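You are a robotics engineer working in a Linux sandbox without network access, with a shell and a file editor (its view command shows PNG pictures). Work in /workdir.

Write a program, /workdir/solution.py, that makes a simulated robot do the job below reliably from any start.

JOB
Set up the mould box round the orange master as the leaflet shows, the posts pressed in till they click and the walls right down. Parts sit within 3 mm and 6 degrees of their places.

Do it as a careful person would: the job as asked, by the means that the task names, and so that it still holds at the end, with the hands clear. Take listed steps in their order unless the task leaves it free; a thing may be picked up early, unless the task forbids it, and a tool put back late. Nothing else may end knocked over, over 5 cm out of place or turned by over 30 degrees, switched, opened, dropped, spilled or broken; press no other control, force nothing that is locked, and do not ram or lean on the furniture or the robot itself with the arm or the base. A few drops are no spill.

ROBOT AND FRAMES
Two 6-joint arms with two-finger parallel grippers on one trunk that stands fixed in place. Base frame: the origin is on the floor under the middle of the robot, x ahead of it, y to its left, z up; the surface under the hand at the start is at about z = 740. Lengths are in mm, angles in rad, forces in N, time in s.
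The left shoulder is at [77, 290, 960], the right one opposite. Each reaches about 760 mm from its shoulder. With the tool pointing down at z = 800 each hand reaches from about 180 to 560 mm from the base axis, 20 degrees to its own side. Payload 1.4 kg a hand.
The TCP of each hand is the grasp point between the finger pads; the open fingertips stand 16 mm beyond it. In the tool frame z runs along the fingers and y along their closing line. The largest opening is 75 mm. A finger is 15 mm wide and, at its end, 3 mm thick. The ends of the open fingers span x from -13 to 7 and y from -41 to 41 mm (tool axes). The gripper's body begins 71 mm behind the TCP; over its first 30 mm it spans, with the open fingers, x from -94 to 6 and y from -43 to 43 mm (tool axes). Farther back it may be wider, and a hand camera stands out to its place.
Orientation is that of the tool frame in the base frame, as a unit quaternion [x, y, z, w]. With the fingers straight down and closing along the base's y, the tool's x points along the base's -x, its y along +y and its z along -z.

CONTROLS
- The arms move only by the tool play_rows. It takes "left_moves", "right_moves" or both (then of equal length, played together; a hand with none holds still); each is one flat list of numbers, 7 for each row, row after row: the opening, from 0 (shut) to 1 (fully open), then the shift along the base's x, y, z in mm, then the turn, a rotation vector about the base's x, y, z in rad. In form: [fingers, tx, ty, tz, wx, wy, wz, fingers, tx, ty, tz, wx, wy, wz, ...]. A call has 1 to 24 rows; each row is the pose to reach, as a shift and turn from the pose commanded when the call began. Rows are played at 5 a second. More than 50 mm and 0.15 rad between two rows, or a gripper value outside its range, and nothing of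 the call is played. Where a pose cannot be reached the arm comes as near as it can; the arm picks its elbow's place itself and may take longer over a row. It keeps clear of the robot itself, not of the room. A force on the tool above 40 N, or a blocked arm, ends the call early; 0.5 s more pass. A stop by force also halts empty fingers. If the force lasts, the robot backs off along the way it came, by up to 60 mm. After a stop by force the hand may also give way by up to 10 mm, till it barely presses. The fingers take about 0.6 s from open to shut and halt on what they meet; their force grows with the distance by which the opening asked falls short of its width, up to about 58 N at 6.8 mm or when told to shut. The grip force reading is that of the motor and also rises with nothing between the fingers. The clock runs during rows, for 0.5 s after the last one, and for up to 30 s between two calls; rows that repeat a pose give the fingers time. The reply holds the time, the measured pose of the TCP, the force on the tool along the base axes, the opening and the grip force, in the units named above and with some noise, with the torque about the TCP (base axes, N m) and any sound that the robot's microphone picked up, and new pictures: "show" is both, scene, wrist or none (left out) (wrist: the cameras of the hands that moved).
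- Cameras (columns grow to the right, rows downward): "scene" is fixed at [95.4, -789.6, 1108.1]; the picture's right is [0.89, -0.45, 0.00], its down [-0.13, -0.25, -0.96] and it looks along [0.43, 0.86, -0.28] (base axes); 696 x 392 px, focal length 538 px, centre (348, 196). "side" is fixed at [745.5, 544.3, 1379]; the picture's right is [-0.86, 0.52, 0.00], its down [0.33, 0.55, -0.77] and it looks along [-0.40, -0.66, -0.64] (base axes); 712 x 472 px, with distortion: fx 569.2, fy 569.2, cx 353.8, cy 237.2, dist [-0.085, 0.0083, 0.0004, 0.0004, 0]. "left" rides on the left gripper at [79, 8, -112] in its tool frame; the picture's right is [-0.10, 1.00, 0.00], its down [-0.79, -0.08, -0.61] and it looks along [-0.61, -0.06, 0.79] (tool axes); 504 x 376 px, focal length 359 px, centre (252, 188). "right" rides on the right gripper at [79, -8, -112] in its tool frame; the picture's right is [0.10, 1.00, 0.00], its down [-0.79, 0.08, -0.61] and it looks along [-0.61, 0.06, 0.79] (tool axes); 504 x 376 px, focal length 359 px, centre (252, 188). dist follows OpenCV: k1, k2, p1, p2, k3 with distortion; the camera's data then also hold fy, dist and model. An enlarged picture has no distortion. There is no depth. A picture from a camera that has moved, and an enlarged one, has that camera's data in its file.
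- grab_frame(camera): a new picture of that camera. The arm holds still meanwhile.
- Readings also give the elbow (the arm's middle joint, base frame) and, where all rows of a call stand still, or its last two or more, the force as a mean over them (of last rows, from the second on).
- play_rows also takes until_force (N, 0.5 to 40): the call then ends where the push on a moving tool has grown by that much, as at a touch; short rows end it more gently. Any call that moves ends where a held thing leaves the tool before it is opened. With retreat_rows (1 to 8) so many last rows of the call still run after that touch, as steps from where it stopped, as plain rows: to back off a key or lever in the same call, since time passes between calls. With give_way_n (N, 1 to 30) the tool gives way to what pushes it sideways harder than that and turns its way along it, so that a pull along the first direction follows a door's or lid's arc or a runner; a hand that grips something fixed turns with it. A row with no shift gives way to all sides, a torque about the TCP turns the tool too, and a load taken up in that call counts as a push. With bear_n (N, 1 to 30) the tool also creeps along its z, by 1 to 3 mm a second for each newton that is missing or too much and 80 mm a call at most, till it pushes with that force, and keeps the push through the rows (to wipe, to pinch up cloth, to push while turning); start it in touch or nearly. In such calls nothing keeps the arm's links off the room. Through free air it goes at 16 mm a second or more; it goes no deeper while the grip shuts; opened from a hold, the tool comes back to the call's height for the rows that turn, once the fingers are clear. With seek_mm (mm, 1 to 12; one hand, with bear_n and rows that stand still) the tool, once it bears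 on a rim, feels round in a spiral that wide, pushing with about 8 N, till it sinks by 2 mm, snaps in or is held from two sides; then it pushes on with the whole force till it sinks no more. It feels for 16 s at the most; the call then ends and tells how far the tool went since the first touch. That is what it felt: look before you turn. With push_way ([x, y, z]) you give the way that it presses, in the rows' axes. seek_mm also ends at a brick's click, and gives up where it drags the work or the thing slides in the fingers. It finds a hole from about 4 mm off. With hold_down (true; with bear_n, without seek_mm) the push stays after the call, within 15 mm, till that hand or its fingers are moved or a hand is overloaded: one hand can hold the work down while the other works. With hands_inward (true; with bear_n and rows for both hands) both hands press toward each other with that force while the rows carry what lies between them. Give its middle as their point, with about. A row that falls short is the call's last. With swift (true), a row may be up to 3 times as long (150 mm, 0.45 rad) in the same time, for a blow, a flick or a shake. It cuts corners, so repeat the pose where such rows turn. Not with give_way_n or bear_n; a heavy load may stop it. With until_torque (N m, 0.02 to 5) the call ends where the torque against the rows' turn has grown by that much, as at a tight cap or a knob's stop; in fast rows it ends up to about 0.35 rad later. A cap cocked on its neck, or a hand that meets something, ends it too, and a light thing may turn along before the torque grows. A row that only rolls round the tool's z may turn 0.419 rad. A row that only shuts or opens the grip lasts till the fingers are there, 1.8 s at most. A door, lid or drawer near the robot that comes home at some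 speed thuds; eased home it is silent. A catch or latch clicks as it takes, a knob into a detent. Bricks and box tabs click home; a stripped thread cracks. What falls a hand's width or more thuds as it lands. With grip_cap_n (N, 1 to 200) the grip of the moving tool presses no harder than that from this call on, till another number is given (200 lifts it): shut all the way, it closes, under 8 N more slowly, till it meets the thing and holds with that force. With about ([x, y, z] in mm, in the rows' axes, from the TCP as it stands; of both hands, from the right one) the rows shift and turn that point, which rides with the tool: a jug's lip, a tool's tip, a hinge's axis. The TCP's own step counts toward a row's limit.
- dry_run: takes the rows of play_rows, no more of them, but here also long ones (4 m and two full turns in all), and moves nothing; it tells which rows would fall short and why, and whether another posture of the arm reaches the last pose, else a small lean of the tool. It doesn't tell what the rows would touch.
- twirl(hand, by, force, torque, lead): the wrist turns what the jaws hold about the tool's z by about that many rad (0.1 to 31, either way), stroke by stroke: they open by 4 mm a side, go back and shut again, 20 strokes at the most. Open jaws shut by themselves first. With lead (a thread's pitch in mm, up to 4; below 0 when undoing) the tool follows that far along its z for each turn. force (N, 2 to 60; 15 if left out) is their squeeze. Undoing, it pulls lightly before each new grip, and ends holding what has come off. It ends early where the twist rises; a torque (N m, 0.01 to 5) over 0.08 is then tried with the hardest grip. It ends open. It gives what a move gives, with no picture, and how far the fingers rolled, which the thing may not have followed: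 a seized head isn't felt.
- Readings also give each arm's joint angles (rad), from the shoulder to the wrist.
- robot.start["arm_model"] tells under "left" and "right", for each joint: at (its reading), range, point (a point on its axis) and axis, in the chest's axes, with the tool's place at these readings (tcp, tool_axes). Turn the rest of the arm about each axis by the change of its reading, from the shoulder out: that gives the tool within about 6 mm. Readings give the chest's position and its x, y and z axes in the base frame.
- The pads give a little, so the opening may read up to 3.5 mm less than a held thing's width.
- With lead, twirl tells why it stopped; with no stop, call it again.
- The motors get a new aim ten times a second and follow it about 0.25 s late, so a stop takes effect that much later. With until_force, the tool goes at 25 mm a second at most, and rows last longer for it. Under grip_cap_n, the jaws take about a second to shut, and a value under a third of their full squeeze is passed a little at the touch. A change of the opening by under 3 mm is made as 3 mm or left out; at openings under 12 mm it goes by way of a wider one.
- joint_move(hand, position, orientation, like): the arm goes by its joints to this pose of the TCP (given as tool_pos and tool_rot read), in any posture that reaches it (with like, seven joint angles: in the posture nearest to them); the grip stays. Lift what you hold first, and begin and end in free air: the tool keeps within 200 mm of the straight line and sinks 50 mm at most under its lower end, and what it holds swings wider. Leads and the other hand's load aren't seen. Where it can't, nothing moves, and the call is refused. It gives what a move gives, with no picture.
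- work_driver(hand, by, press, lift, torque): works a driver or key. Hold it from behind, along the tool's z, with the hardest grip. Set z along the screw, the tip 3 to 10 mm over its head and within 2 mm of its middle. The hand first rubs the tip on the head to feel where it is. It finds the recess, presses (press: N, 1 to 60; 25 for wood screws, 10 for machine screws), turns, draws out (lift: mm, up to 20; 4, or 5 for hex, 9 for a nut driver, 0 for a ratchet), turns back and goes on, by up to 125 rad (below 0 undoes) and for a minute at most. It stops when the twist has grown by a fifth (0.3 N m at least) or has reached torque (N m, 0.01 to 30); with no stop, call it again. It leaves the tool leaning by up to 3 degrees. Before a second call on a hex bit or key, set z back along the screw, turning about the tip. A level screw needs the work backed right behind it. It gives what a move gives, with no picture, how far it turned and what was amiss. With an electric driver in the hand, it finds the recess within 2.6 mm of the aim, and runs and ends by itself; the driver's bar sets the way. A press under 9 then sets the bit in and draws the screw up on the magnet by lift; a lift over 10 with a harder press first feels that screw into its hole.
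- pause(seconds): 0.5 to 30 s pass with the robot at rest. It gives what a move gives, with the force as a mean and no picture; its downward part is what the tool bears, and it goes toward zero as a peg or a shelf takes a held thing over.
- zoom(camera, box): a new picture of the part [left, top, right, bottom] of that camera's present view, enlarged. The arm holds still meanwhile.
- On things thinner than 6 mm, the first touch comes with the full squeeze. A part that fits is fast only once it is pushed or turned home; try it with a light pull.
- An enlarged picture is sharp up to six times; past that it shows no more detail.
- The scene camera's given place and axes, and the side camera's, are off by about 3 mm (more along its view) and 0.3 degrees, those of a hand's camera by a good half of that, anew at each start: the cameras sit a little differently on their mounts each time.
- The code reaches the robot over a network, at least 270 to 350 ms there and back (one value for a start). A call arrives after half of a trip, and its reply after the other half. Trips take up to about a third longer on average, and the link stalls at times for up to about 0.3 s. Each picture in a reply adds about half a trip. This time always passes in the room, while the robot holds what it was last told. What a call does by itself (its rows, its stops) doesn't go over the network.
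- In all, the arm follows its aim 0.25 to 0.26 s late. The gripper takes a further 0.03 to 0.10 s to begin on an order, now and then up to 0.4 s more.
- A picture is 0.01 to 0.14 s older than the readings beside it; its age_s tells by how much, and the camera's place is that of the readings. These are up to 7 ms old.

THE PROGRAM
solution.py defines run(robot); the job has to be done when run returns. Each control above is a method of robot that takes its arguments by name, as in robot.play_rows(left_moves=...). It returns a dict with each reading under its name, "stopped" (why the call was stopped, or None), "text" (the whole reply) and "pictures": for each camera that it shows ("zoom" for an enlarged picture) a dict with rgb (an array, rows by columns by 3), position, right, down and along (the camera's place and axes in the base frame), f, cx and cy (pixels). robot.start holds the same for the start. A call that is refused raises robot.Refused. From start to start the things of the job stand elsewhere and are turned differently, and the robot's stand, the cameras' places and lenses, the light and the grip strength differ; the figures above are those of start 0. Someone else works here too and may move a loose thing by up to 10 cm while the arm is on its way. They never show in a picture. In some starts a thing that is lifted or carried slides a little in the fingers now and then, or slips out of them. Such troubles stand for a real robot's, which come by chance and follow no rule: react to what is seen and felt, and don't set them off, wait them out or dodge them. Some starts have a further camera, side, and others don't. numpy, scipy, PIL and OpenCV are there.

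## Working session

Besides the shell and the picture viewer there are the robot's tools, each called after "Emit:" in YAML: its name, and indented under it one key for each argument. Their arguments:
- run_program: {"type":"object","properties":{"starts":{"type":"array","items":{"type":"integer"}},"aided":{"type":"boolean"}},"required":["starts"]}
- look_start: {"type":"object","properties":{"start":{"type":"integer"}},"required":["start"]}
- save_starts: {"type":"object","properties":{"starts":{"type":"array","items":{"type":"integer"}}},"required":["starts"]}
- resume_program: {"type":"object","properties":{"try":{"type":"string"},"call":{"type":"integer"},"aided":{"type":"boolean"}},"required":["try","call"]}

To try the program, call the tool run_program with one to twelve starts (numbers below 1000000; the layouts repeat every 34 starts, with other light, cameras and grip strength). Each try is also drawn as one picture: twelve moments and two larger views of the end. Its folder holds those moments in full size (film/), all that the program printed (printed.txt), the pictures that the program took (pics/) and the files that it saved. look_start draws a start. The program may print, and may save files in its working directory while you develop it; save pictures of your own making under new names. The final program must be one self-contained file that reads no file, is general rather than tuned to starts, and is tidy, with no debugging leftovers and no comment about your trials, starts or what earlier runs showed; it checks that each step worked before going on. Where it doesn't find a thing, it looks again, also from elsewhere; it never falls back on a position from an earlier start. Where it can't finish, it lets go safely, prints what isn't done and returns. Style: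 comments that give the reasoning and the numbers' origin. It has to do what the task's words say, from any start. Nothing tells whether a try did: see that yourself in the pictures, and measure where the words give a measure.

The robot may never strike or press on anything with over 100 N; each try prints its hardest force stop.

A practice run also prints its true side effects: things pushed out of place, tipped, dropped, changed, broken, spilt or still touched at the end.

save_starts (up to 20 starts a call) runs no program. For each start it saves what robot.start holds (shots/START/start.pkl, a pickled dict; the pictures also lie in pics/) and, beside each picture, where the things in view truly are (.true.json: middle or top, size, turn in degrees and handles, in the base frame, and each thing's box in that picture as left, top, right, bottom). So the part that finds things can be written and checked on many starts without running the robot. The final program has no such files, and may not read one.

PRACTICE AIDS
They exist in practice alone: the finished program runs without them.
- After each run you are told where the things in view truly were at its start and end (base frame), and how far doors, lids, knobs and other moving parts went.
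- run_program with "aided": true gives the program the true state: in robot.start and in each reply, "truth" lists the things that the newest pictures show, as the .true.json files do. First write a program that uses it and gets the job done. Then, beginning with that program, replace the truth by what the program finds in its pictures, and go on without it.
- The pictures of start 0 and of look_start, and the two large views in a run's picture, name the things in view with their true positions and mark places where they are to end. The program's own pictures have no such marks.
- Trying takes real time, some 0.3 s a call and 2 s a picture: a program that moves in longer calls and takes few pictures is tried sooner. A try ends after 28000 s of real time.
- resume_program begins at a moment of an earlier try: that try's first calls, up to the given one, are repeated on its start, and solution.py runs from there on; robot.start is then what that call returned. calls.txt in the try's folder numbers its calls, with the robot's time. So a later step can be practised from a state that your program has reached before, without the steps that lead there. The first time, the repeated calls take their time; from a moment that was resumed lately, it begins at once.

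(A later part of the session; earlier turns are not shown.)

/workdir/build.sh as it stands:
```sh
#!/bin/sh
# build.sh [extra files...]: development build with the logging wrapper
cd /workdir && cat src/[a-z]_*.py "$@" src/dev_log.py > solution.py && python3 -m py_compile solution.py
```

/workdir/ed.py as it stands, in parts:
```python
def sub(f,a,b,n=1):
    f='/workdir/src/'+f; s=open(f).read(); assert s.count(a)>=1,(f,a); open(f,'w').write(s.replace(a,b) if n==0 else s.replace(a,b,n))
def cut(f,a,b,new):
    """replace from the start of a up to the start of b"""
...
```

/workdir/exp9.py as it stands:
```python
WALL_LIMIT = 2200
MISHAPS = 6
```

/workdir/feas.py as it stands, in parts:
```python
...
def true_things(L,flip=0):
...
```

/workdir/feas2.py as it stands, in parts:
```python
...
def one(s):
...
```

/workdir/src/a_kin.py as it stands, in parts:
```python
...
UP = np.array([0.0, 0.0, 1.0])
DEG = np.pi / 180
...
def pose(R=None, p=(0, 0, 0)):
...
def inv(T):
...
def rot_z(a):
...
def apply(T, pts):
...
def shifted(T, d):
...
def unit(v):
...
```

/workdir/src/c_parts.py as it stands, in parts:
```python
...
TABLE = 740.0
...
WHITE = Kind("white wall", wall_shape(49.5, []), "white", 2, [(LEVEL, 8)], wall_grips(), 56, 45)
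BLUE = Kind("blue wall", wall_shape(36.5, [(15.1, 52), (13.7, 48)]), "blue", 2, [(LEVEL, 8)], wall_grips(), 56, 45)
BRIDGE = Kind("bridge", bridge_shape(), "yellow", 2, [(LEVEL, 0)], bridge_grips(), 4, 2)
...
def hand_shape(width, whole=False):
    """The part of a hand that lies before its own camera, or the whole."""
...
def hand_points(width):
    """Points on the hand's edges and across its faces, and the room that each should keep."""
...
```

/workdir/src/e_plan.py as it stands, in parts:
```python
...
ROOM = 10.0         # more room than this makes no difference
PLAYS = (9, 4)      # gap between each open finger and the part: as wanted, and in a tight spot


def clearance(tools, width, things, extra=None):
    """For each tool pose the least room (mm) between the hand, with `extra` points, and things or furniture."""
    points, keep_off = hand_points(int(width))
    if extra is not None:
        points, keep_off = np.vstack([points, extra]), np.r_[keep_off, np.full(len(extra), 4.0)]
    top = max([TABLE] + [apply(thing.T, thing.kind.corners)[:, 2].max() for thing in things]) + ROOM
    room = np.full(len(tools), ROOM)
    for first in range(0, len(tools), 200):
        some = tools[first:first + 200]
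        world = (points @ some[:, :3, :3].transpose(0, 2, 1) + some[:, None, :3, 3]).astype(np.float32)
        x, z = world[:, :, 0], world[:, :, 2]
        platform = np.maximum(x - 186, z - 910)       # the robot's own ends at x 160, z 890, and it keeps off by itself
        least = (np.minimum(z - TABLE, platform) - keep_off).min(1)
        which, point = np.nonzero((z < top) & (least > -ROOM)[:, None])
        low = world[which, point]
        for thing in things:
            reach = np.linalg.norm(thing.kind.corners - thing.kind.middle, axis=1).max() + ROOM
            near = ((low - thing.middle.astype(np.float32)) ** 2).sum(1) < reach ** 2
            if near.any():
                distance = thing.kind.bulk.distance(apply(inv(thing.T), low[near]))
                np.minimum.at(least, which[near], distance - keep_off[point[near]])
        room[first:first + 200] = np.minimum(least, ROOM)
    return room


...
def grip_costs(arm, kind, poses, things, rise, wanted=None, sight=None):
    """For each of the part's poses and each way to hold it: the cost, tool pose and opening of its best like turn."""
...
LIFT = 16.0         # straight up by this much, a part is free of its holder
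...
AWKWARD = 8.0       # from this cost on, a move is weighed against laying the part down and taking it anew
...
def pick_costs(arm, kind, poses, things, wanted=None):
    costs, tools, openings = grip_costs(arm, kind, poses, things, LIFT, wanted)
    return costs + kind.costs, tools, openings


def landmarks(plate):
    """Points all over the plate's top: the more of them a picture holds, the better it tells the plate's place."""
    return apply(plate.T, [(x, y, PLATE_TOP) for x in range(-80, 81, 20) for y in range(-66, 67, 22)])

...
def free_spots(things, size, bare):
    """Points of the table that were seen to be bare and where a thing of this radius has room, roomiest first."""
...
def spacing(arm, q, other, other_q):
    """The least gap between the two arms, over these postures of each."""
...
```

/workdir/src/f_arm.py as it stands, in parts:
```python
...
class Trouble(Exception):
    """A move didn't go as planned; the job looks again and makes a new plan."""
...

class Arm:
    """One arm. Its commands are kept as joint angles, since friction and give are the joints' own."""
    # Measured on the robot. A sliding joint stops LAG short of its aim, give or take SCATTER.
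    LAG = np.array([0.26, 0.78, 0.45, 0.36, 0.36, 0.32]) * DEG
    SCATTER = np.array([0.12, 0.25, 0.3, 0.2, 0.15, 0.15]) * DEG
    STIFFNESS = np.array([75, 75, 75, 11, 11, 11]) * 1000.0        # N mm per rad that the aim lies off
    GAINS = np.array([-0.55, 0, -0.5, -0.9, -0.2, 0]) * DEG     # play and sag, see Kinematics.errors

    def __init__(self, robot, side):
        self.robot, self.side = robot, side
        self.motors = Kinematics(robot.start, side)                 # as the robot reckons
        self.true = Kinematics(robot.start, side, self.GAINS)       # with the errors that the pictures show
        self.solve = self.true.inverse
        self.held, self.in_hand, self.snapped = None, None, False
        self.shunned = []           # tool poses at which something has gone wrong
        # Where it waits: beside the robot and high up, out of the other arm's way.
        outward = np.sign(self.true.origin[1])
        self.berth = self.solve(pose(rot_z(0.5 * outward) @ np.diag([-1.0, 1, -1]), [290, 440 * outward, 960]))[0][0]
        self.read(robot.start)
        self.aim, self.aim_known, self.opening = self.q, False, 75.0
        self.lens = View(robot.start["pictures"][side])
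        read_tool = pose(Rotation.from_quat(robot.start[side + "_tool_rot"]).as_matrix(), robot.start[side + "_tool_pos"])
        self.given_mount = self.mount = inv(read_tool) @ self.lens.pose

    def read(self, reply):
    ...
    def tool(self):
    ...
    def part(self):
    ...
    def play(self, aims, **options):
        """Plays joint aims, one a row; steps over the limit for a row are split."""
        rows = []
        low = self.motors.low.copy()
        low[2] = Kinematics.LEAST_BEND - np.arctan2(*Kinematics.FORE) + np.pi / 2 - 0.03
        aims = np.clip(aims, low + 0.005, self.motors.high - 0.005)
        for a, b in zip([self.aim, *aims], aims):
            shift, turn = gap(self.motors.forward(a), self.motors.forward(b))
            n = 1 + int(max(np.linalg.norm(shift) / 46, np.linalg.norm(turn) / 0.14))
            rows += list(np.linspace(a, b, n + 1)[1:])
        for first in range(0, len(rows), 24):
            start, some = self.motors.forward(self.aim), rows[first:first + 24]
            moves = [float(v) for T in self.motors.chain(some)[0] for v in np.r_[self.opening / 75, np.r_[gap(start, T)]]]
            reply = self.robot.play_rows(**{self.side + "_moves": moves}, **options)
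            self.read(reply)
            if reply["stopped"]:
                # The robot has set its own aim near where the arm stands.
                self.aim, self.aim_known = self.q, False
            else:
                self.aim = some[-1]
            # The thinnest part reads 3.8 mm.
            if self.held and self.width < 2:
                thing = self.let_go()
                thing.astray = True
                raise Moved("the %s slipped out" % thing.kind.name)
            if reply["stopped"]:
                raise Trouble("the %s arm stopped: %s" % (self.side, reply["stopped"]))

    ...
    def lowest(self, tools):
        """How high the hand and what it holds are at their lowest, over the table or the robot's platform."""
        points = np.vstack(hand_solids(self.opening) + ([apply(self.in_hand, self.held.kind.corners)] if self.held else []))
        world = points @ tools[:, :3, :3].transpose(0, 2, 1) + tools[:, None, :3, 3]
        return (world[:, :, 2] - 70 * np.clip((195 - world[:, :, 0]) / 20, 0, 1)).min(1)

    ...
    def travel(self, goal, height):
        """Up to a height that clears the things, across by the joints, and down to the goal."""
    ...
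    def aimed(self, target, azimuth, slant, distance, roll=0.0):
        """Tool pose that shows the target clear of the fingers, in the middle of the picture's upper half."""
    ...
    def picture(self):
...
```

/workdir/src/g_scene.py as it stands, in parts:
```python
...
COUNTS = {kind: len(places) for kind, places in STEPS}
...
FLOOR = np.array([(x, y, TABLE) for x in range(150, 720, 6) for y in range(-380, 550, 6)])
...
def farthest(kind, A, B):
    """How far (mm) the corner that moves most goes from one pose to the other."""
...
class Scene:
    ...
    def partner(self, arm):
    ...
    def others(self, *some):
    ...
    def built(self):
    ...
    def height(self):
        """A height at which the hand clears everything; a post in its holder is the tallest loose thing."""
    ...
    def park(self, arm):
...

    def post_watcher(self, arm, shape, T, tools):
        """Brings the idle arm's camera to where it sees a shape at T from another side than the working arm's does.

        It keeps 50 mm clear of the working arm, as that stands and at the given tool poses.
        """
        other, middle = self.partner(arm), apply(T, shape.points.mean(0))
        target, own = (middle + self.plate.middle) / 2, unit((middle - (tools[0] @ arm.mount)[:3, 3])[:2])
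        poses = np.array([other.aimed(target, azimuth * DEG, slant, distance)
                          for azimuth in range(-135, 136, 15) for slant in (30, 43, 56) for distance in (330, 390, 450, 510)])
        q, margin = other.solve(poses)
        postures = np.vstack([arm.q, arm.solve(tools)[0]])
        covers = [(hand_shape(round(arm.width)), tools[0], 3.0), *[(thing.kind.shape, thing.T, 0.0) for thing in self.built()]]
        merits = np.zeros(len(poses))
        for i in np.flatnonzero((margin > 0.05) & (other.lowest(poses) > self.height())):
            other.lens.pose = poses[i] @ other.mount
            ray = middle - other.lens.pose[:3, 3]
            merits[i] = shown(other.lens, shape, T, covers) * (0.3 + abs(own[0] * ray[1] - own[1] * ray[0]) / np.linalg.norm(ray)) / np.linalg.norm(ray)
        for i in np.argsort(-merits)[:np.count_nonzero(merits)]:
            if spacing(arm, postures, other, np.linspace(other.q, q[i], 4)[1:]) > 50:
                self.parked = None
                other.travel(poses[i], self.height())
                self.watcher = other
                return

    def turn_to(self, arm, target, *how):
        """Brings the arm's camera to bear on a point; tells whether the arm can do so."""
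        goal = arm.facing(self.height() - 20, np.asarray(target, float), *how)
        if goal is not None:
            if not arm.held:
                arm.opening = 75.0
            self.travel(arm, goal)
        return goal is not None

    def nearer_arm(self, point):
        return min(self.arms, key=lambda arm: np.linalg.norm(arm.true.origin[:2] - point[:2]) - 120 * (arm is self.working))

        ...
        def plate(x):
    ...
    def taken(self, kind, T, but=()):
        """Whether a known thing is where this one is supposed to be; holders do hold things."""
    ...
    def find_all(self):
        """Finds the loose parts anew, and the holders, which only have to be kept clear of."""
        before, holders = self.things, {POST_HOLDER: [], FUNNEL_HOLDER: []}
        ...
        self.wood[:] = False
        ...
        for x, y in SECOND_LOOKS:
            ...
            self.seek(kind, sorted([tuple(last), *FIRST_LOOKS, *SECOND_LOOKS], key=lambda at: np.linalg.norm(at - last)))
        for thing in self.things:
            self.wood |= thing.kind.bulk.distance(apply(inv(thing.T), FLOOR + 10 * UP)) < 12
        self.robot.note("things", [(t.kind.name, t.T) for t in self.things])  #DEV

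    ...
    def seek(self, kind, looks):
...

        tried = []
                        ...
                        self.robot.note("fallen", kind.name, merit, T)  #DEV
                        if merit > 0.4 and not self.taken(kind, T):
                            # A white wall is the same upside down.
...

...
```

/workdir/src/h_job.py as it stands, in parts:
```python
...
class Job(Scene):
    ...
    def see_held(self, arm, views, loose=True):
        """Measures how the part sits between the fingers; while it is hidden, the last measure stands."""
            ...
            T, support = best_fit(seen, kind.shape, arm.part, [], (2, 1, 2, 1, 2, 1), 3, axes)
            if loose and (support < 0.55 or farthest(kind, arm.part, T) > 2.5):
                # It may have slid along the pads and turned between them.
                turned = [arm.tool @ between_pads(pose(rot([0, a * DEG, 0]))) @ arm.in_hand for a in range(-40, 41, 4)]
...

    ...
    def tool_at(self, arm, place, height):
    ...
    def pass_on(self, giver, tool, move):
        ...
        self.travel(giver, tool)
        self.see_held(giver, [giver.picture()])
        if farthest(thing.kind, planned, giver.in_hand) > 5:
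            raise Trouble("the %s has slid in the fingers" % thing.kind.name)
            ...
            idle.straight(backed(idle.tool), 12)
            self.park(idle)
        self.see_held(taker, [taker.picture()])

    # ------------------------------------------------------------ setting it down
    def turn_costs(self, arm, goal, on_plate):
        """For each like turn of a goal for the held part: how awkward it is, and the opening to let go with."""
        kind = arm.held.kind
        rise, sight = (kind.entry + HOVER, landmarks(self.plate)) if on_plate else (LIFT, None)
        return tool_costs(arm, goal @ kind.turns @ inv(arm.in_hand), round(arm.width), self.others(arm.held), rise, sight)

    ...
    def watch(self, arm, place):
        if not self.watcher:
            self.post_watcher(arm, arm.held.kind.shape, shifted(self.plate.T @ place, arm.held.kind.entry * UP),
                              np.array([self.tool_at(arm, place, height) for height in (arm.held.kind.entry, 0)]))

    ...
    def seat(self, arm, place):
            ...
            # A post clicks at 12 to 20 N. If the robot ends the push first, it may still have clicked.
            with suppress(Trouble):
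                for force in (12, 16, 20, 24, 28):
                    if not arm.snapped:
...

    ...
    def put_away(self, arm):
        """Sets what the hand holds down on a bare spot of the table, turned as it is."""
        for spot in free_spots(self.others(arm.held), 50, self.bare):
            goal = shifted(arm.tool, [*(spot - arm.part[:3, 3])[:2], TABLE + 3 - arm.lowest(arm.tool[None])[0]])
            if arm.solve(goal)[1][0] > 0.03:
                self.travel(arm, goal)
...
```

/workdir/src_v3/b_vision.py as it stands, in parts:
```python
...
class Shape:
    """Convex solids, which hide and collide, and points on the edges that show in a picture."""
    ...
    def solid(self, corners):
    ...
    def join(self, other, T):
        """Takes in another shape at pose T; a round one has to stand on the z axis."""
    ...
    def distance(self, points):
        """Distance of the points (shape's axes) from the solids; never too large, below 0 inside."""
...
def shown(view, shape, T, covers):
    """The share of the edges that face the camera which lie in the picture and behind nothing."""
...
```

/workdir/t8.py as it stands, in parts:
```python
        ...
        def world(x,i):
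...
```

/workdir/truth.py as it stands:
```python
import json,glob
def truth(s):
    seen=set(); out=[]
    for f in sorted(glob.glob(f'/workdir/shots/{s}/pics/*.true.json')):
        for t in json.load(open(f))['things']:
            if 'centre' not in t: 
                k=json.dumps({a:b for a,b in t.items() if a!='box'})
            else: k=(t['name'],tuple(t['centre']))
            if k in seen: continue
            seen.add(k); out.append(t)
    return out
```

```bash
cd /workdir && cp -r src src_v4 && cat > /tmp/e1.py <<'EOF'
import sys; sys.path.insert(0,'/workdir')
from ed import *
# 1
sub('g_scene.py','if merit > 0.4 and not self.taken(kind, T):','if merit > 0.38 and not self.taken(kind, T):')
# 2
sub('f_arm.py','''class Arm:
''','''class Stopped(Trouble):
    """The robot ended a move early: by force, or to keep clear of itself."""


class Arm:
''')
sub('f_arm.py','''            if reply["stopped"]:
                # The robot has set its own aim near where the arm stands.''','''            stopped = reply["stopped"] or "out of reach" in reply["text"] and "a row was out of reach"
            if stopped:
                # The robot has set its own aim near where the arm stands.''')
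sub('f_arm.py','''            if reply["stopped"]:
                raise Trouble("the %s arm stopped: %s" % (self.side, reply["stopped"]))''','''            if stopped:
                raise Stopped("the %s arm stopped: %s" % (self.side, stopped))''')
sub('h_job.py','''            with suppress(Trouble):
                for force in (12''','''            with suppress(Stopped):
                for force in (12''')
sub('g_scene.py','''        if goal is not None:
            if not arm.held:
                arm.opening = 75.0
            self.travel(arm, goal)
        return goal is not None
''','''        if goal is not None:
            if not arm.held:
                arm.opening = 75.0
            with suppress(Stopped):
                self.travel(arm, goal)
                return True
        return False
''')
# 3
cut('g_scene.py','    def post_watcher(','    def turn_to(','''    def post_watcher(self, arm, shape, T, tools, target):
        """Aims the idle arm's camera at the target, from where it sees a shape at T from another side than the working arm's.

        It keeps 50 mm clear of the working arm, as that stands and at the given tool poses.
        """
        other, middle = self.partner(arm), apply(T, shape.points.mean(0))
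        slants = (30, 43, 56, 70) if target[2] > self.height() else (30, 43, 56)
        poses = np.array([other.aimed(target, azimuth * DEG, slant, distance)
                          for azimuth in range(-135, 136, 15) for slant in slants for distance in (330, 390, 450, 510)])
        q, margin = other.solve(poses)
        postures = np.vstack([arm.q, arm.solve(tools)[0]])
        covers = [(hand_shape(round(arm.width)), tools[0], 3.0), *[(thing.kind.shape, thing.T, 0.0) for thing in self.built()]]
        merits = np.zeros(len(poses))
        for i in np.flatnonzero((margin > 0.05) & (other.lowest(poses) > self.height())):
            other.lens.pose = poses[i] @ other.mount
            ray = middle - other.lens.pose[:3, 3]
            merits[i] = shown(other.lens, shape, T, covers) * (0.3 + abs(unit(ray) @ tools[0, :3, 1])) / np.linalg.norm(ray)
        for i in np.argsort(-merits)[:np.count_nonzero(merits)]:
            if spacing(arm, postures, other, np.linspace(other.q, q[i], 4)[1:]) > 50:
                self.parked, self.watcher = None, other
                # A stop may leave it a little short, which only moves the picture.
                with suppress(Stopped):
                    other.travel(poses[i], self.height())
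                return

''')
sub('h_job.py','''            self.post_watcher(arm, arm.held.kind.shape, shifted(self.plate.T @ place, arm.held.kind.entry * UP),
                              np.array([self.tool_at(arm, place, height) for height in (arm.held.kind.entry, 0)]))''','''            kind = arm.held.kind
            T, tools = shifted(self.plate.T @ place, kind.entry * UP), np.array([self.tool_at(arm, place, height) for height in (kind.entry, 0)])
            self.post_watcher(arm, kind.shape, T, tools, (apply(T, kind.middle) + self.plate.middle) / 2)''')
sub('h_job.py','''            if loose and (support < 0.55 or farthest(kind, arm.part, T) > 2.5):
                # It may have slid along the pads and turned between them.''','''            # It may have slid along the pads and turned between them. Seen edge-on alone, a flat part would fit anyhow.
            if loose and (len(seen) > 1 or kind not in (WHITE, BLUE, BRIDGE)) and (support < 0.55 or farthest(kind, arm.part, T) > 2.5):''')
sub('h_job.py','''        self.see_held(giver, [giver.picture()])
        if farthest''','''        self.post_watcher(giver, thing.kind.shape, giver.part, giver.tool[None], apply(giver.part, thing.kind.middle))
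        self.see_held(giver, [arm.picture() for arm in (giver, self.watcher) if arm])
        self.park(taker)
        if farthest''')
sub('h_job.py','''            self.park(idle)
        self.see_held(taker, [taker.picture()])
''','''            self.park(idle)
''')
# 4
sub('f_arm.py','''        """How high the hand and what it holds are at their lowest, over the table or the robot's platform."""''',
'''        """How high the hand and what it holds are at their lowest: over the table, the robot's platform or the leaflet's slope."""''')
sub('f_arm.py','''        return (world[:, :, 2] - 70 * np.clip((195 - world[:, :, 0]) / 20, 0, 1)).min(1)''',
'''        x, z = world[:, :, 0], world[:, :, 2]
        return (z - np.clip(3.5 * (195 - x), 0, 70) - np.maximum(2 * (x - FAR) - 70, 0)).min(1)''')
sub('e_plan.py','''PLAYS = (9, 4) ''','''FAR = 625.0         # beyond the hands' work, nothing is mapped: the leaflet may stand there, leaning back 1 in 2
PLAYS = (9, 4) ''')
sub('e_plan.py','''def clearance(tools, width, things, extra=None):
    """For each tool pose the least room (mm) between the hand, with `extra` points, and things or furniture."""
    points, keep_off = hand_points(int(width))
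    if extra is not None:
        points, keep_off = np.vstack([points, extra]), np.r_[keep_off, np.full(len(extra), 4.0)]
''','''def clearance(tools, width, things):
    """For each tool pose the least room (mm) between the hand and things or furniture."""
    points, keep_off = hand_points(int(width))
''')
sub('e_plan.py','''    costs, tools, openings = grip_costs(arm, kind, poses, things, LIFT, wanted)
''','''    costs, tools, openings = grip_costs(arm, kind, poses, things, LIFT, wanted)
    # Gripped askew, the bridge swings round on the table, and shouldn't sweep anything along.
    for i, j in np.argwhere(np.isfinite(costs) & ~kind.square) if kind is BRIDGE else []:
        swung = apply(tools[i, j] @ inv(kind.holds[kind.settled[j]]), kind.shape.points)
        if swung[:, 0].max() > FAR or any(thing.kind.bulk.distance(apply(inv(thing.T), swung)).min() < 4 for thing in things):
            costs[i, j] += AWKWARD
''')
sub('h_job.py','''        for spot in free_spots(self.others(arm.held), 50, self.bare):
            goal = shifted(arm.tool, [*(spot - arm.part[:3, 3])[:2], TABLE + 3 - arm.lowest(arm.tool[None])[0]])
''','''        lowest = min(apply(arm.part, arm.held.kind.corners)[:, 2].min(), apply(arm.tool, hand_points(75)[0])[:, 2].min())
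        for spot in free_spots(self.others(arm.held), 50, self.bare):
            goal = shifted(arm.tool, [*(spot - apply(arm.part, arm.held.kind.middle))[:2], TABLE + 3 - lowest])
''')
EOF
python3 /tmp/e1.py && grep -n "clearance(" src/*.py feas2.py; cat feas2.py | head -70; cat t31.py
```

```text
src/e_plan.py:10:def clearance(tools, width, things):
src/e_plan.py:47:        room = clearance(tools[able], opening, things)
from feas import *
from multiprocessing import Pool
def one(s):
    t0=time.time(); things=true_things(truth(s),s%2); plate=[t for t in things if t.kind is PLATE][0]; msg=[]
    for kind,places in STEPS:
        places=list(places)
        for it in range(12):
            parts=[t for t in things if t.kind is kind and not t.home]; parts=[t for t in parts if t.place is not None] or parts
            if not places or not parts: break
            m=next_move(arms,things,parts,plate,np.array(places),lambda s,r:True)
            if m is None or m.goal is None:
                msg.append(kind.name[:2]+(':NONE' if m is None else ':PICKONLY')); p=parts[0]; p.home=True; p.place=places.pop(); p.T=plate.T@p.place; continue
            h=np.linalg.inv(m.thing.T)@m.tool
            msg.append(kind.name[:1]+('L' if m.thing.T[2,2]<.5 else '')+('>' if m.place is None else ':')+'%.0f%s'%(m.cost,m.arm.side[0])+'%d'%round(np.degrees(np.arccos(-m.settled[2,2]))))
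            ly=m.thing.lying; m.thing.T=m.goal; m.thing.place=m.place
            if m.place is not None and not ly: m.thing.home=True; places=[p for p in places if not np.allclose(p,m.place)]
    return '%d %s %.0fs'%(s,' '.join(msg),time.time()-t0)
if __name__=='__main__':
    with Pool(2) as p:
        for r in p.imap(one,[int(a) for a in sys.argv[1:]] or range(34)): print(r,flush=True)
# how near the hands came to the leaflets
from feas import *
np.set_printoptions(precision=0,suppress=True,linewidth=200)
A={'left':arms[0],'right':arms[1]}
TENT=Shape().solid(np.array([[x,y,z] for x in(-210,210) for y,z in((-96.5,0),(96.5,0),(37,265))]))
pts=hand_points(75)[0][::6]
for d in sys.argv[1:]:
    D=pickle.load(open(d+'/log.pkl','rb')); L={}
    for n,kw,r in D['log']:
        for t in r.get('truth') or []:
            if 'leaflet' in t['name']: L.setdefault(t['name'],pose(rot_z(t['yaw']*DEG),[*t['centre'][:2],740]))
    L.setdefault('clock leaflet',pose(rot_z(-np.pi/2),[818,-520,740])); out=[]
    for i,(n,kw,r) in enumerate(D['log']):
        if n=='play_rows' and 'left_joint angles' in r:
            s='left' if 'left_moves' in kw else 'right'; E=A[s].motors.forward(np.array(r[s+'_joint angles'])[Kinematics.USED])
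            rows=np.reshape(kw[s+'_moves'],(-1,7)); S=pose(rot(-rows[-1,4:])@E[:3,:3],E[:3,3]-rows[-1,1:4])
            W=np.array([apply(nudged(S,w[1:4],w[4:]),pts) for w in rows])
            if W[...,0].max()>640:
                for k,T in L.items():
                    c=TENT.distance(apply(inv(T),W.reshape(-1,3))); 
                    if c.min()<25: out.append('%d%s%s %.0f@%s%s'%(i,s[0],k[0],c.min(),W.reshape(-1,3)[c.argmin()],[m[1] for m in D['notes'] if m[0]>=i][:1]))
    print(d[5:],L['mould box leaflet'][:2,3] if 'mould box leaflet' in L else None,*out[:5])
```

```bash
cd /workdir && export OMP_NUM_THREADS=1 OPENBLAS_NUM_THREADS=1 && cat feas.py | head -40 && python3 - <<'EOF'
import re
s=open('/workdir/feas2.py').read()
s=s.replace("            ly=m.thing.lying;","""            c=TENT.distance(apply(inv(LT)@m.tool,hand_points(int(m.opening))[0])).min() if LT is not None else 99
            if c<30: msg.append('[leaf %.0f x%.0f]'%(c,m.tool[0,3]))
            ly=m.thing.lying;""")
s=s.replace("msg=[]\n","""msg=[]
    LT=[pose(rot_z(t['yaw']*DEG),[*t['centre'][:2],740]) for t in (truth(s).values() if isinstance(truth(s),dict) else truth(s)) if 'mould box leaflet' in t['name']]; LT=LT[0] if LT else None
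    msg.append('maxx %.0f'%max(t.middle[0] for t in things if t.kind in COUNTS))
""",1)
s=s.replace("def one(s):","TENT=Shape().solid(np.array([[x,y,z] for x in(-210,210) for y,z in((-96.5,0),(96.5,0),(37,265))]))\ndef one(s):")
open('/workdir/feas2.py','w').write(s)
EOF
./build.sh exp9.py && timeout 550 python3 feas2.py
```

```text
from dev import *
from truth import truth
st=pickle.load(open('shots/0/start.pkl','rb'))
class R0: start=st
arms=[Arm(R0,'left'),Arm(R0,'right')]
KN={'mould base plate':PLATE,'fluted master model':MASTER,'long white wall':WHITE,'notched blue wall':BLUE,'yellow bridge bar':BRIDGE,'red pouring funnel':FUNNEL,'slotted corner post':POST,'post holder':POST_HOLDER,'wall holder':WALL_HOLDER,'funnel holder':FUNNEL_HOLDER}
def true_things(L,flip=0):
    out=[]
    for t in L:
        k=KN.get(t['name'])
        if k is None: continue
        R=rot_z(t['yaw']*DEG); c=np.array(t['centre'],float)
        if k is POST and t['tilt']>45: R=R@rot_z(flip*np.pi)@ON_SIDE
        m=k.middle if k is not PLATE else np.array([0,0,12.])
        if k in (POST_HOLDER,WALL_HOLDER,FUNNEL_HOLDER,MASTER,BRIDGE): T=pose(R,[c[0],c[1],t['foot_top_z'][0]])
        else: T=pose(R,c-R@m)
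        out.append(Thing(k,T))
    W=[t for t in out if t.kind in (WHITE,BLUE)]
    if len(W)==4 and not any(t.kind is WALL_HOLDER for t in out):
        c=np.mean([w.T[:3,3] for w in W],0); out.append(Thing(WALL_HOLDER,pose(W[0].T[:3,:3],[c[0],c[1],740])))
    return out
if __name__=='__main__':
  print(len(hand_points(38)[0]))
  RISE={POST:22,MASTER:18,WHITE:62,BLUE:62,BRIDGE:20,FUNNEL:25}
  for s in range(34):
    t0=time.time()
    things=true_things(truth(s),s%2); plate=[t for t in things if t.kind is PLATE][0]; msg=[]
    for kind,places in STEPS:
        places=list(places); parts=[t for t in things if t.kind is kind]
        parts.sort(key=lambda t:t.T[2,2])
        for p in parts:
            others=[t for t in things if t is not p]; best=(np.inf,); pk=pl=np.inf
            for a in arms:
                c0=grip_costs(a,kind,[p.T],others,18)[0][0]+kind.costs
                c1=grip_costs(a,kind,[plate.T@P for P in places],others,RISE[kind])[0]
                pk=min(pk,c0.min()); pl=min(pl,(c1+kind.costs).min())
                c=c0+c1; i,j=np.unravel_index(c.argmin(),c.shape)
                if c[i,j]<best[0]: best=(c[i,j],a.side,i,j)
            tag=kind.name[:2]+('L' if p.T[2,2]<.5 else '')
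            msg.append(tag+(':%.0f%s'%(best[0],best[1][0]) if best[0]<np.inf else ':[%.0f|%.0f]'%(pk,pl)))
0 maxx 613 p:2l24 p:2r24 pL:8l64 p:2l12 pL>6l90 pL:4l59 p:1r0 m:2r20 w:2r0 w:3r24 b:2r24 b:2r12 b:15r42 f:2l36 8s
1 maxx 677 p:2l0 pL>5l90 pL:3l42 p:2r0 pL>5l90 pL:3l48 p:1l0 pL>6l90 pL:3l48 p:1l0 m:2l20 w:2r0 w:2r12 b:2r12 b:2r24 b:5l50 f:3l43 9s
2 maxx 634 p:2l0 p:2l24 pL:3l54 p:2l12 pL:3l54 p:1l0 m:2l20 w:2r12 w:3r36 b:2r12 b:14r36 b:21l30 f:2l28 6s
3 maxx 687 p:2l0 p:2l0 pL:5l48 p:1l0 pL:7l64 p:1l0 m:3l43 w:2r0 w:3r0 b:2r12 b:6r48 b:15r42 f:2l10 7s
4 maxx 643 p:3l36 p:2l12 pL:3l54 p:2l12 pL:4l59 p:1l0 m:2l20 w:3r24 w:4r48 b:3r36 b:10r48 b:3l30 f:2l28 2s
5 maxx 584 p:2l0 p:2l0 p:2l24 pL:5l54 p:1r0 m:2l20 w:2r0 w:2r0 b:2r12 b:2r12 b>7r30 b:2l0 f:2r10 8s
6 maxx 588 p:3l36 p:2l24 p:2l12 pL:4l64 p:1l0 m:2l20 w:3l24 w:3r24 b:3l36 b:2r12 b:4r42 f:2l20 5s
7 maxx 543 p:2l0 pL:4l42 p:1l0 pL:5l64 p:1l0 pL>9l90 pL:3l54 p:1l0 m:2l20 w:2r12 w:2r0 b:2r12 b:2r24 b:2l15 f:2l20 7s
8 maxx 661 p:2l0 pL:4l59 p:2r0 pL:5l64 p:1l0 pL>5l90 pL:4r54 p:1l0 m:2l20 w:2r0 w:2r0 b:2r12 b:12r24 b:3l30 f:3l43 5s
9 maxx 587 p:2l12 p:1l0 pL:4l59 p:1l0 pL>4l90 pL:3l48 p:1l0 m:2l28 w:3l24 w:2r12 b:3l36 b:2r12 b:10l30 f:2l10 11s
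10 maxx 621 p:2l12 p:1l0 pL:7l64 p:1r0 pL>7l110 pL:3r54 p:1r0 m:2l28 w:2r0 w:3r0 b:2r12 b:13r36 b:2r15 f:2l10 4s
11 maxx 680 p:2l24 pL:3l54 p:2l0 pL:3l54 p:1l0 pL>5l70 pL:4r59 p:1r0 m:3l43 w:2r12 w:3r24 b:2r12 b:10r36 b:18l42 f:2l36 8s
12 maxx 734 p:2l24 p:3l36 pL:4l59 p:1l0 pL:5l59 p:1r0 m:4l50 w:2r12 w:3r24 b:2r12 b:3r36 b:21r50 f:2l20 4s
13 maxx 609 p:3l48 p:3r48 pL:4l64 p:2l24 pL>5l90 pL:4r59 p:2r12 m:2r28 w:3r24 w:4r48 b:2r24 b:11r48 b>5l0 b:3r30 f:3l36 7s
14 maxx 625 p:2l12 pL:4l59 p:1l0 pL>5l90 pL:4l54 p:1l0 pL>6l90 pL:4l54 p:1l0 m:2l20 w:3r24 w:2r12 b:3r36 b:2r12 b:18l42 f:2l10 11s
15 maxx 708 p:2l12 p:1l0 pL:7l64 p:1l0 pL>5l90 pL:3l54 p:1l0 m:2l36 w:2r12 w:2r0 b:2r12 b:2r12 b:5r42 f:3l43 5s
16 maxx 650 p:2l24 pL:4l59 p:2l24 pL:4l59 p:2l0 pL>5l90 pL:3l42 p:1l0 m:2l20 w:3r24 w:3r36 b:4l36 b:2r24 b>21r42 b:2l0 f:2l20 9s
17 maxx 687 p:2l24 pL:3l54 p:2l12 pL:3l54 p:2l0 pL:3l54 p:1l0 m:2l28 w:2l12 w:3r36 b:5l36 b:3r36 b>27l50 b:2l15 f:3l43 5s
18 maxx 612 p:1l0 p:2l12 pL:6l64 p:2l0 pL>5l90 pL:4l59 p:1l0 m:2l20 w:2r0 w:2r12 b:2r12 b:3r24 b:4l30 f:2l28 4s
19 maxx 665 p:1l0 p:2l24 p:1l0 pL:5l59 p:1r0 m:3l36 w:2r0 w:2r0 b:2r12 b:2r12 b:8r42 f:3l43 9s
20 maxx 604 p:3l36 p:2l24 pL>5l90 pL:3l54 p:2l12 pL>5l90 pL:3l54 p:1l0 m:3r43 w:2r12 w:4r36 b:3r36 b:12r24 b:3l15 f:2l20 6s
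21 maxx 648 p:2l0 p:1l0 pL>4l90 pL:3l48 p:1l0 pL:4l42 p:1l0 m:2l28 w:3l36 w:2r0 b:2r24 b:2r12 b:19l42 f:2l10 11s
22 maxx 643 p:2l24 p:3l36 pL:3l48 p:2l12 pL:4l54 p:1l0 m:3l43 w:3r12 w:3r36 b:2r12 b:10r48 b:19l42 f:2l20 5s
23 maxx 640 p:2l0 p:1l0 pL:4l42 p:1l0 pL>6l70 pL:4r59 p:1l0 m:2l28 w:2r0 w:2r12 b:2r12 b:3r36 b:3r30 f:3r43 5s
24 maxx 603 p:2l0 p:2l24 pL:5l64 p:1l0 pL>7l90 pL:4r42 p:1r0 m:2l20 w:2r0 w:2r0 b:2r12 b:2r12 b:4l42 f:2l20 7s
25 maxx 670 p:2l0 p:2r24 p:1l0 pL:4l59 p:1l0 m:3l43 w:2r12 w:2r0 b:2r12 b:2r12 b:3r30 f:2l10 6s
26 maxx 643 p:2l0 pL:4l59 p:1r0 pL>5r90 pL:3r54 p:1r0 pL>7l90 pL:4l59 p:1l0 m:2l20 w:2r0 w:2r12 b:2r12 b:3r24 b:3l30 f:3l43 8s
27 maxx 692 p:3l36 pL:3r54 p:2r0 pL:3l42 p:2l0 pL>5l110 pL:3r54 p:1r0 m:3l43 w:2r0 w:4r36 b:2r12 b:2r24 b>26r42 b:2r0 f:3l43 7s
28 maxx 703 p:2l12 p:1l0 pL:4l59 p:1l0 pL>4l90 pL:3l54 p:1l0 m:3l43 w:3l24 w:3r24 b:2r24 b:4r36 b:3l30 f:3l43 6s
29 maxx 668 p:2l24 pL:4r42 p:2r0 pL:4l64 p:1r0 pL:8l64 p:1r0 m:2l36 w:2r0 w:2r12 b:2r12 b:3r24 b:20l50 f:2r36 5s
30 maxx 700 p:2l24 pL:4l59 p:2l12 pL>5l90 pL:3l42 p:2l0 pL>5l90 pL:3l42 p:1l0 m:2l28 w:3r12 w:8r36 b:3r36 b:19r24 b:25l50 f:2r36 9s
31 maxx 643 p:2l24 p:3r36 p:2l12 pL:4l59 p:1r0 m:2l36 w:2r12 w:2r0 b:2r12 b:2r24 b:4r30 f:2l28 5s
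32 maxx 744 p:2l12 p:2l24 p:2l24 pL>4l90 pL:3l54 p:1l0 m:2l20 w:3l36 w:3r24 b:5l48 b:10r24 b>28r50 b:2l15 f:6l50 8s
33 maxx 663 p:2l12 pL:4l59 p:1l0 pL:4l54 p:1l0 pL:5l59 p:1l0 m:2r28 w:2r0 w:2r12 b:2r12 b:2r24 b:23r50 f:3l43 6s
```

```bash
cd /workdir && export OMP_NUM_THREADS=1 OPENBLAS_NUM_THREADS=1 && cat > t37.py <<'EOF'
from feas import *
np.set_printoptions(precision=0,suppress=True,linewidth=200)
TENT=Shape().solid(np.array([[x,y,z] for x in(-210,210) for y,z in((-96.5,0),(96.5,0),(37,265))]))
for s in range(34):
    L=truth(s); th=true_things(L)
    lf=[t for t in L if 'leaflet' in t['name']]
    pts=np.vstack([apply(t.T,t.kind.corners) for t in th]); far=pts[pts[:,0].argmax()]
    br=[t for t in th if t.kind is BRIDGE][0]
    out=[]
    for t in lf:
        T=pose(rot_z(t['yaw']*DEG),[*t['centre'][:2],740]); c=apply(T,[[-210,-96.5,0],[210,-96.5,0],[-210,96.5,0],[210,96.5,0]])
        c=c[np.argsort(c[:,0])[:2]]
        out.append('%s foot %s %s gap %.0f'%(t['name'][:5],c[0,:2],c[1,:2],TENT.distance(apply(inv(T),pts)).min()))
    print(s,'far',far[:2],'bridge',br.middle[:2],*out)
EOF
python3 t37.py
```

```text
0 far [631. -10.] bridge [613. -78.]
1 far [701. 235.] bridge [585. -41.]
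2 far [695. 152.] bridge [634. 117.]
3 far [710. 232.] bridge [616. -12.]
4 far [ 683. -124.] bridge [611. 217.]
5 far [653. -53.] bridge [584. -42.]
6 far [609. -92.] bridge [ 588. -159.]
7 far [610.  99.] bridge [543. 119.]
8 far [685. 161.] bridge [581.  20.]
9 far [621. 191.] bridge [587. 129.]
10 far [ 661. -283.] bridge [ 543. -131.]
11 far [703. 207.] bridge [616.  88.]
12 far [ 785. -192.] bridge [ 734. -240.]
13 far [653.  20.] bridge [480. 293.]
14 far [642. 233.] bridge [625. 165.]
15 far [732. 290.] bridge [ 613. -125.]
16 far [687. 100.] bridge [650.  40.]
17 far [711. 460.] bridge [662.  43.]
18 far [650.  73.] bridge [581.  62.]
19 far [688. 190.] bridge [ 586. -103.]
20 far [ 632. -269.] bridge [292.  18.]
21 far [678. 280.] bridge [648. 217.]
22 far [662. 202.] bridge [643. 134.]
23 far [664.  -2.] bridge [548. -33.]
24 far [648.  16.] bridge [603.  70.]
25 far [693.  97.] bridge [593. -52.]
26 far [667.  81.] bridge [550.  53.]
27 far [715. 200.] bridge [ 653. -139.]
28 far [726. 343.] bridge [582. 181.]
29 far [681. 225.] bridge [668. 156.]
30 far [715. 268.] bridge [700. 199.]
31 far [677. -37.] bridge [613. -66.]
32 far [768. 329.] bridge [682.  74.]
33 far [ 689. -245.] bridge [ 663. -180.]
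```

```bash
cd /workdir && export OMP_NUM_THREADS=1 OPENBLAS_NUM_THREADS=1 && cat > t38.py <<'EOF'
from feas import *
import glob
np.set_printoptions(precision=0,suppress=True,linewidth=200)
TENT=Shape().solid(np.array([[x,y,z] for x in(-210,210) for y,z in((-96.5,0),(96.5,0),(37,265))]))
LF={}
for d in sorted(glob.glob('runs/0*_start*')):
    s=int(d.split('start')[1])
    if s%34 in LF: continue
    try: D=pickle.load(open(d+'/log.pkl','rb'))
    except Exception: continue
    for n,kw,r in D['log']:
        t=[t for t in r.get('truth') or [] if 'mould box leaflet' in t['name']]
        if t: LF[s%34]=pose(rot_z(t[0]['yaw']*DEG),[*t[0]['centre'][:2],740]); break
pickle.dump(LF,open('leaf.pkl','wb'))
for s in sorted(LF):
    th=true_things(truth(s)); T=LF[s]
    pts=np.vstack([apply(t.T,t.kind.corners) for t in th]); far=pts[pts[:,0].argmax()]
    c=apply(T,[[-210,-96.5,0],[210,-96.5,0],[-210,96.5,0],[210,96.5,0]]); c=c[np.argsort(c[:,0])[:2]]
    print(s,'far',far[:2],'foot',c[0,:2],c[1,:2],'gap %.0f'%TENT.distance(apply(inv(T),pts)).min(), 'dx %.0f'%(c[0,0]-far[0]))
EOF
python3 t38.py
```

```text
0 far [631. -10.] foot [706. 173.] [ 706. -247.] gap 68 dx 76
1 far [701. 235.] foot [ 669. -257.] [691. 163.] gap 41 dx -32
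2 far [695. 152.] foot [ 713. -211.] [720. 209.] gap 22 dx 18
3 far [710. 232.] foot [ 711. -234.] [762. 183.] gap 46 dx 0
4 far [ 683. -124.] foot [ 707. -177.] [714. 243.] gap 22 dx 24
5 far [653. -53.] foot [702. 120.] [ 702. -300.] gap 43 dx 48
6 far [609. -92.] foot [682. 323.] [718. -96.] gap 97 dx 72
7 far [610.  99.] foot [629. -83.] [636. 337.] gap 19 dx 18
8 far [685. 161.] foot [718. 160.] [ 725. -260.] gap 49 dx 33
10 far [ 661. -283.] foot [678. 146.] [ 700. -274.] gap 35 dx 17
11 far [703. 207.] foot [738. 298.] [ 738. -122.] gap 31 dx 34
12 far [ 785. -192.] foot [739. 289.] [ 768. -130.] gap 34 dx -46
13 far [653.  20.] foot [ 675. -244.] [711. 175.] gap 21 dx 22
14 far [642. 233.] foot [702. 232.] [ 717. -188.] gap 54 dx 61
15 far [732. 290.] foot [ 707. -199.] [722. 221.] gap 44 dx -25
16 far [687. 100.] foot [714. 283.] [ 714. -137.] gap 25 dx 28
17 far [711. 460.] foot [752. 310.] [ 767. -110.] gap 67 dx 41
18 far [650.  73.] foot [705. 176.] [ 712. -244.] gap 50 dx 54
19 far [688. 190.] foot [707. 100.] [ 714. -320.] gap 49 dx 19
20 far [ 632. -269.] foot [647. 271.] [ 706. -145.] gap 52 dx 15
21 far [678. 280.] foot [710. 274.] [ 717. -146.] gap 28 dx 31
22 far [662. 202.] foot [708. 256.] [ 708. -164.] gap 41 dx 46
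23 far [664.  -2.] foot [702. 223.] [ 702. -197.] gap 49 dx 38
24 far [648.  16.] foot [ 673. -145.] [702. 274.] gap 33 dx 25
25 far [693.  97.] foot [724. 189.] [ 724. -231.] gap 28 dx 31
26 far [667.  81.] foot [693. 205.] [ 715. -215.] gap 44 dx 26
27 far [715. 200.] foot [ 750. -217.] [757. 203.] gap 38 dx 35
28 far [726. 343.] foot [ 715. -143.] [722. 277.] gap 42 dx -11
30 far [715. 268.] foot [ 760. -183.] [767. 237.] gap 47 dx 44
31 far [677. -37.] foot [708. 195.] [ 708. -225.] gap 28 dx 32
32 far [768. 329.] foot [ 793. -202.] [822. 217.] gap 84 dx 25
33 far [ 689. -245.] foot [717. 103.] [ 724. -317.] gap 30 dx 28
```

```bash
cd /workdir && export OMP_NUM_THREADS=1 OPENBLAS_NUM_THREADS=1 && cat > /tmp/e2.py <<'EOF'
import sys; sys.path.insert(0,'/workdir')
from ed import *
sub('e_plan.py','''FAR = 625.0         # beyond the hands' work, nothing is mapped: the leaflet may stand there, leaning back 1 in 2
''','')
sub('e_plan.py','swung[:, 0].max() > FAR or','swung[:, 0].max() > arm.far + 15 or')
sub('f_arm.py','2 * (x - FAR) - 70','2 * (x - self.far) - 70')
sub('f_arm.py','''        # Where it waits''','''        self.far = 625.0            # nothing is mapped beyond this x: the leaflet may stand there, leaning back 1 in 2
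        # Where it waits''')
sub('g_scene.py','''        for thing in self.things:
            self.wood |= thing.kind.bulk.distance(apply(inv(thing.T), FLOOR + 10 * UP)) < 12
''','''        for thing, arm in product(self.things, self.arms):
            self.wood |= thing.kind.bulk.distance(apply(inv(thing.T), FLOOR + 10 * UP)) < 12
            arm.far = max(arm.far, apply(thing.T, thing.kind.corners)[:, 0].max())
''')
EOF
python3 /tmp/e2.py; ./build.sh exp9.py; python3 - <<'EOF'
s=open('/workdir/feas2.py').read()
import re
a=s.index("    LT=["); b=s.index("    for kind,places")
s=s[:a]+"""    LT=pickle.load(open('leaf.pkl','rb')).get(s)
    for a in arms: a.far=max([625]+[apply(t.T,t.kind.corners)[:,0].max() for t in things])
"""+s[b:]
s=s.replace("            ly=m.thing.lying;","""            if kind is BRIDGE:
                sw=apply(m.tool@inv(m.settled),kind.shape.points); tt=min(((t.kind.bulk.distance(apply(inv(t.T),sw)).min(),t.kind.name) for t in things if t is not m.thing))
                msg.append('(skew %.0f x%.0f near %.0f %s leaf %.0f)'%(np.degrees(np.arccos(min(1,abs(h[1,1])))),m.settled[0,3],*tt,TENT.distance(apply(inv(LT),sw)).min() if LT is not None else 999))
            ly=m.thing.lying;""")
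s=s.replace("return '%d %s %.0fs'%(s,' '.join(msg),","return '%d %s %.0fs'%(s,' '.join(m for i,m in enumerate(msg) if '[' in m or i>[j for j,x in enumerate(msg) if x[0]=='w'][-1]),")
open('/workdir/feas2.py','w').write(s)
EOF
timeout 550 python3 feas2.py
```

```text
0 b:2r24 b:2r12 b:8r42 (skew 15 x12 near 45 base plate leaf 58) f:2l36 9s
1 b:2r12 b:2r24 b:5l50 (skew 0 x-12 near 56 base plate leaf 56) f:3l43 10s
2 b:2r12 b:14r36 b:13l30 (skew 42 x-7 near 25 base plate leaf 14) f:2l28 7s
3 b:2r12 b:6r48 b:7r42 (skew 15 x-10 near 53 base plate leaf 50) f:2l10 4s
4 b:3r36 b:10r48 b:3l30 (skew 0 x-7 near 44 base plate leaf 32) f:2l28 2s
5 b:2r12 b:2r12 b>7r30 (skew 0 x-29 near 36 post holder leaf 44) b:2l0 (skew 0 x1 near 100 base plate leaf 381) f:2r10 10s
6 b:3l36 b:2r12 b:4r42 (skew 0 x-10 near 48 wall holder leaf 97) f:2l20 6s
7 b:2r12 b:2r24 b:2l15 (skew 0 x-3 near 19 post holder leaf 20) f:2l20 9s
8 b:2r12 b:12r24 b:3l30 (skew 0 x-7 near 41 base plate leaf 72) f:3l43 7s
9 b:3l36 b:2r12 b:10l30 (skew 30 x-7 near 61 base plate leaf 999) f:2l10 13s
10 b:2r12 b:13r36 b:2r15 (skew 0 x-3 near 29 wall holder leaf 71) f:2l10 5s
11 b:2r12 b:10r36 b:10l42 (skew 30 x-10 near 29 post holder leaf 74) f:2l36 9s
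12 b:2r12 b:3r36 b:21r50 (skew 30 x-34 near 64 wall holder leaf 81) f:2l20 5s
13 b:2r24 b:11r48 b>5l0 (skew 0 x1 near 38 post holder leaf 198) b:3r30 (skew 0 x-7 near 74 base plate leaf 249) f:3l36 8s
14 b:3r36 b:2r12 b>14l42 (skew 30 x40 near 50 funnel holder leaf 58) b:2l0 (skew 0 x1 near 90 post holder leaf 347) f:2l10 12s
15 b:2r12 b:2r12 b:5r42 (skew 0 x12 near 36 wall holder leaf 55) f:3l43 5s
16 b:4l36 b:2r24 b>21r42 (skew 15 x-60 near 69 base plate leaf 3) b:2l0 (skew 0 x1 near 102 base plate leaf 362) f:2l20 8s
17 b:5l36 b:3r36 b>27l50 (skew 42 x-62 near 57 base plate leaf 16) b:2l15 (skew 0 x-3 near 97 wall holder leaf 400) f:3l43 5s
18 b:2r12 b:3r24 b:4l30 (skew 0 x15 near 43 funnel leaf 50) f:2l28 4s
19 b:2r12 b:2r12 b:8r42 (skew 15 x12 near 48 funnel leaf 96) f:3l43 8s
20 b:3r36 b:12r24 b:3l15 (skew 0 x-3 near 38 base plate leaf 283) f:2l20 6s
21 b:2r24 b:2r12 b:14l42 [leaf 27 x643] (skew 42 x-10 near 99 post holder leaf 19) f:2l10 10s
22 b:2r12 b:10r48 b:12l42 (skew 30 x12 near 47 base plate leaf 32) f:2l20 5s
23 b:2r12 b:3r36 b:3r30 (skew 0 x-7 near 37 funnel leaf 101) f:3r43 5s
24 b:2r12 b:2r12 b:4l42 (skew 0 x-10 near 38 post holder leaf 33) f:2l20 6s
25 b:2r12 b:2r12 b:3r30 (skew 0 x-7 near 48 wall holder leaf 70) f:2l10 5s
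26 b:2r12 b:3r24 b:3l30 (skew 0 x-7 near 48 post holder leaf 111) f:3l43 8s
27 b:2r12 b:2r24 b>18r42 (skew 42 x40 near 42 base plate leaf 54) b:2r0 (skew 0 x1 near 90 base plate leaf 380) f:3l43 6s
28 [leaf 27 x698] b:2r24 b:4r36 b:3l30 (skew 0 x-7 near 44 funnel leaf 83) f:3l43 5s
29 b:2r12 b:3r24 b>16l50 (skew 30 x38 near 78 post holder leaf 999) b:2r0 (skew 0 x1 near 103 base plate leaf 999) f:2r36 5s
30 b:3r36 b:19r24 b>21l50 (skew 42 x38 near 58 post holder leaf 41) b:2l15 (skew 0 x-3 near 91 base plate leaf 435) f:2r36 9s
31 b:2r12 b:2r24 b:4r30 (skew 0 x-7 near 34 base plate leaf 29) f:2l28 4s
32 b:5l48 b:10r24 b>20r50 (skew 42 x-62 near 86 base plate leaf 33) b:2l15 (skew 0 x-3 near 96 base plate leaf 472) f:6l50 7s
33 b:2r12 b:2r24 b:15r50 [leaf 29 x653] (skew 42 x10 near 24 wall holder leaf 25) f:3l43 6s
```

```bash
cd /workdir && export OMP_NUM_THREADS=1 OPENBLAS_NUM_THREADS=1 && cat t25.py; python3 t25.py runs/01[2-8]* | cut -c1-260
```

```text
import pickle,glob,os,sys,numpy as np
from nl import g
for d in sorted(glob.glob(sys.argv[1])):
    if not os.path.exists(d+'/log.pkl'): continue
    D=pickle.load(open(d+'/log.pkl','rb')); k=0; ev=[]
    for n in D['notes']:
        if n[1]=='move': cur=n[2]; tilt=np.degrees(np.arccos(-n[5][2,2]))
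        if n[1]=='gripped': k+=1; i0=n[0]
        if n[1]=='held':
            e=g(n[5],n[6])
            if np.linalg.norm(e[:3])>6 or np.linalg.norm(e[3:])>6: ev.append('#%d %s t%.0f +%d slide %s %.0fdeg'%(k,cur,tilt,n[0]-i0,e[:3].round(0),np.linalg.norm(e[3:])))
        if n[1]=='trouble' and 'held thing' in n[2]: ev.append('#%d %s t%.0f +%d OUT'%(k,cur,tilt,n[0]-i0))
        elif n[1]=='trouble' and ("isn't" in n[2] or 'otherwise' in n[2]): ev.append('#%d %s'%(k,n[2]))
    print(d[5:],k,' | '.join(ev))
012_start40 1 
```

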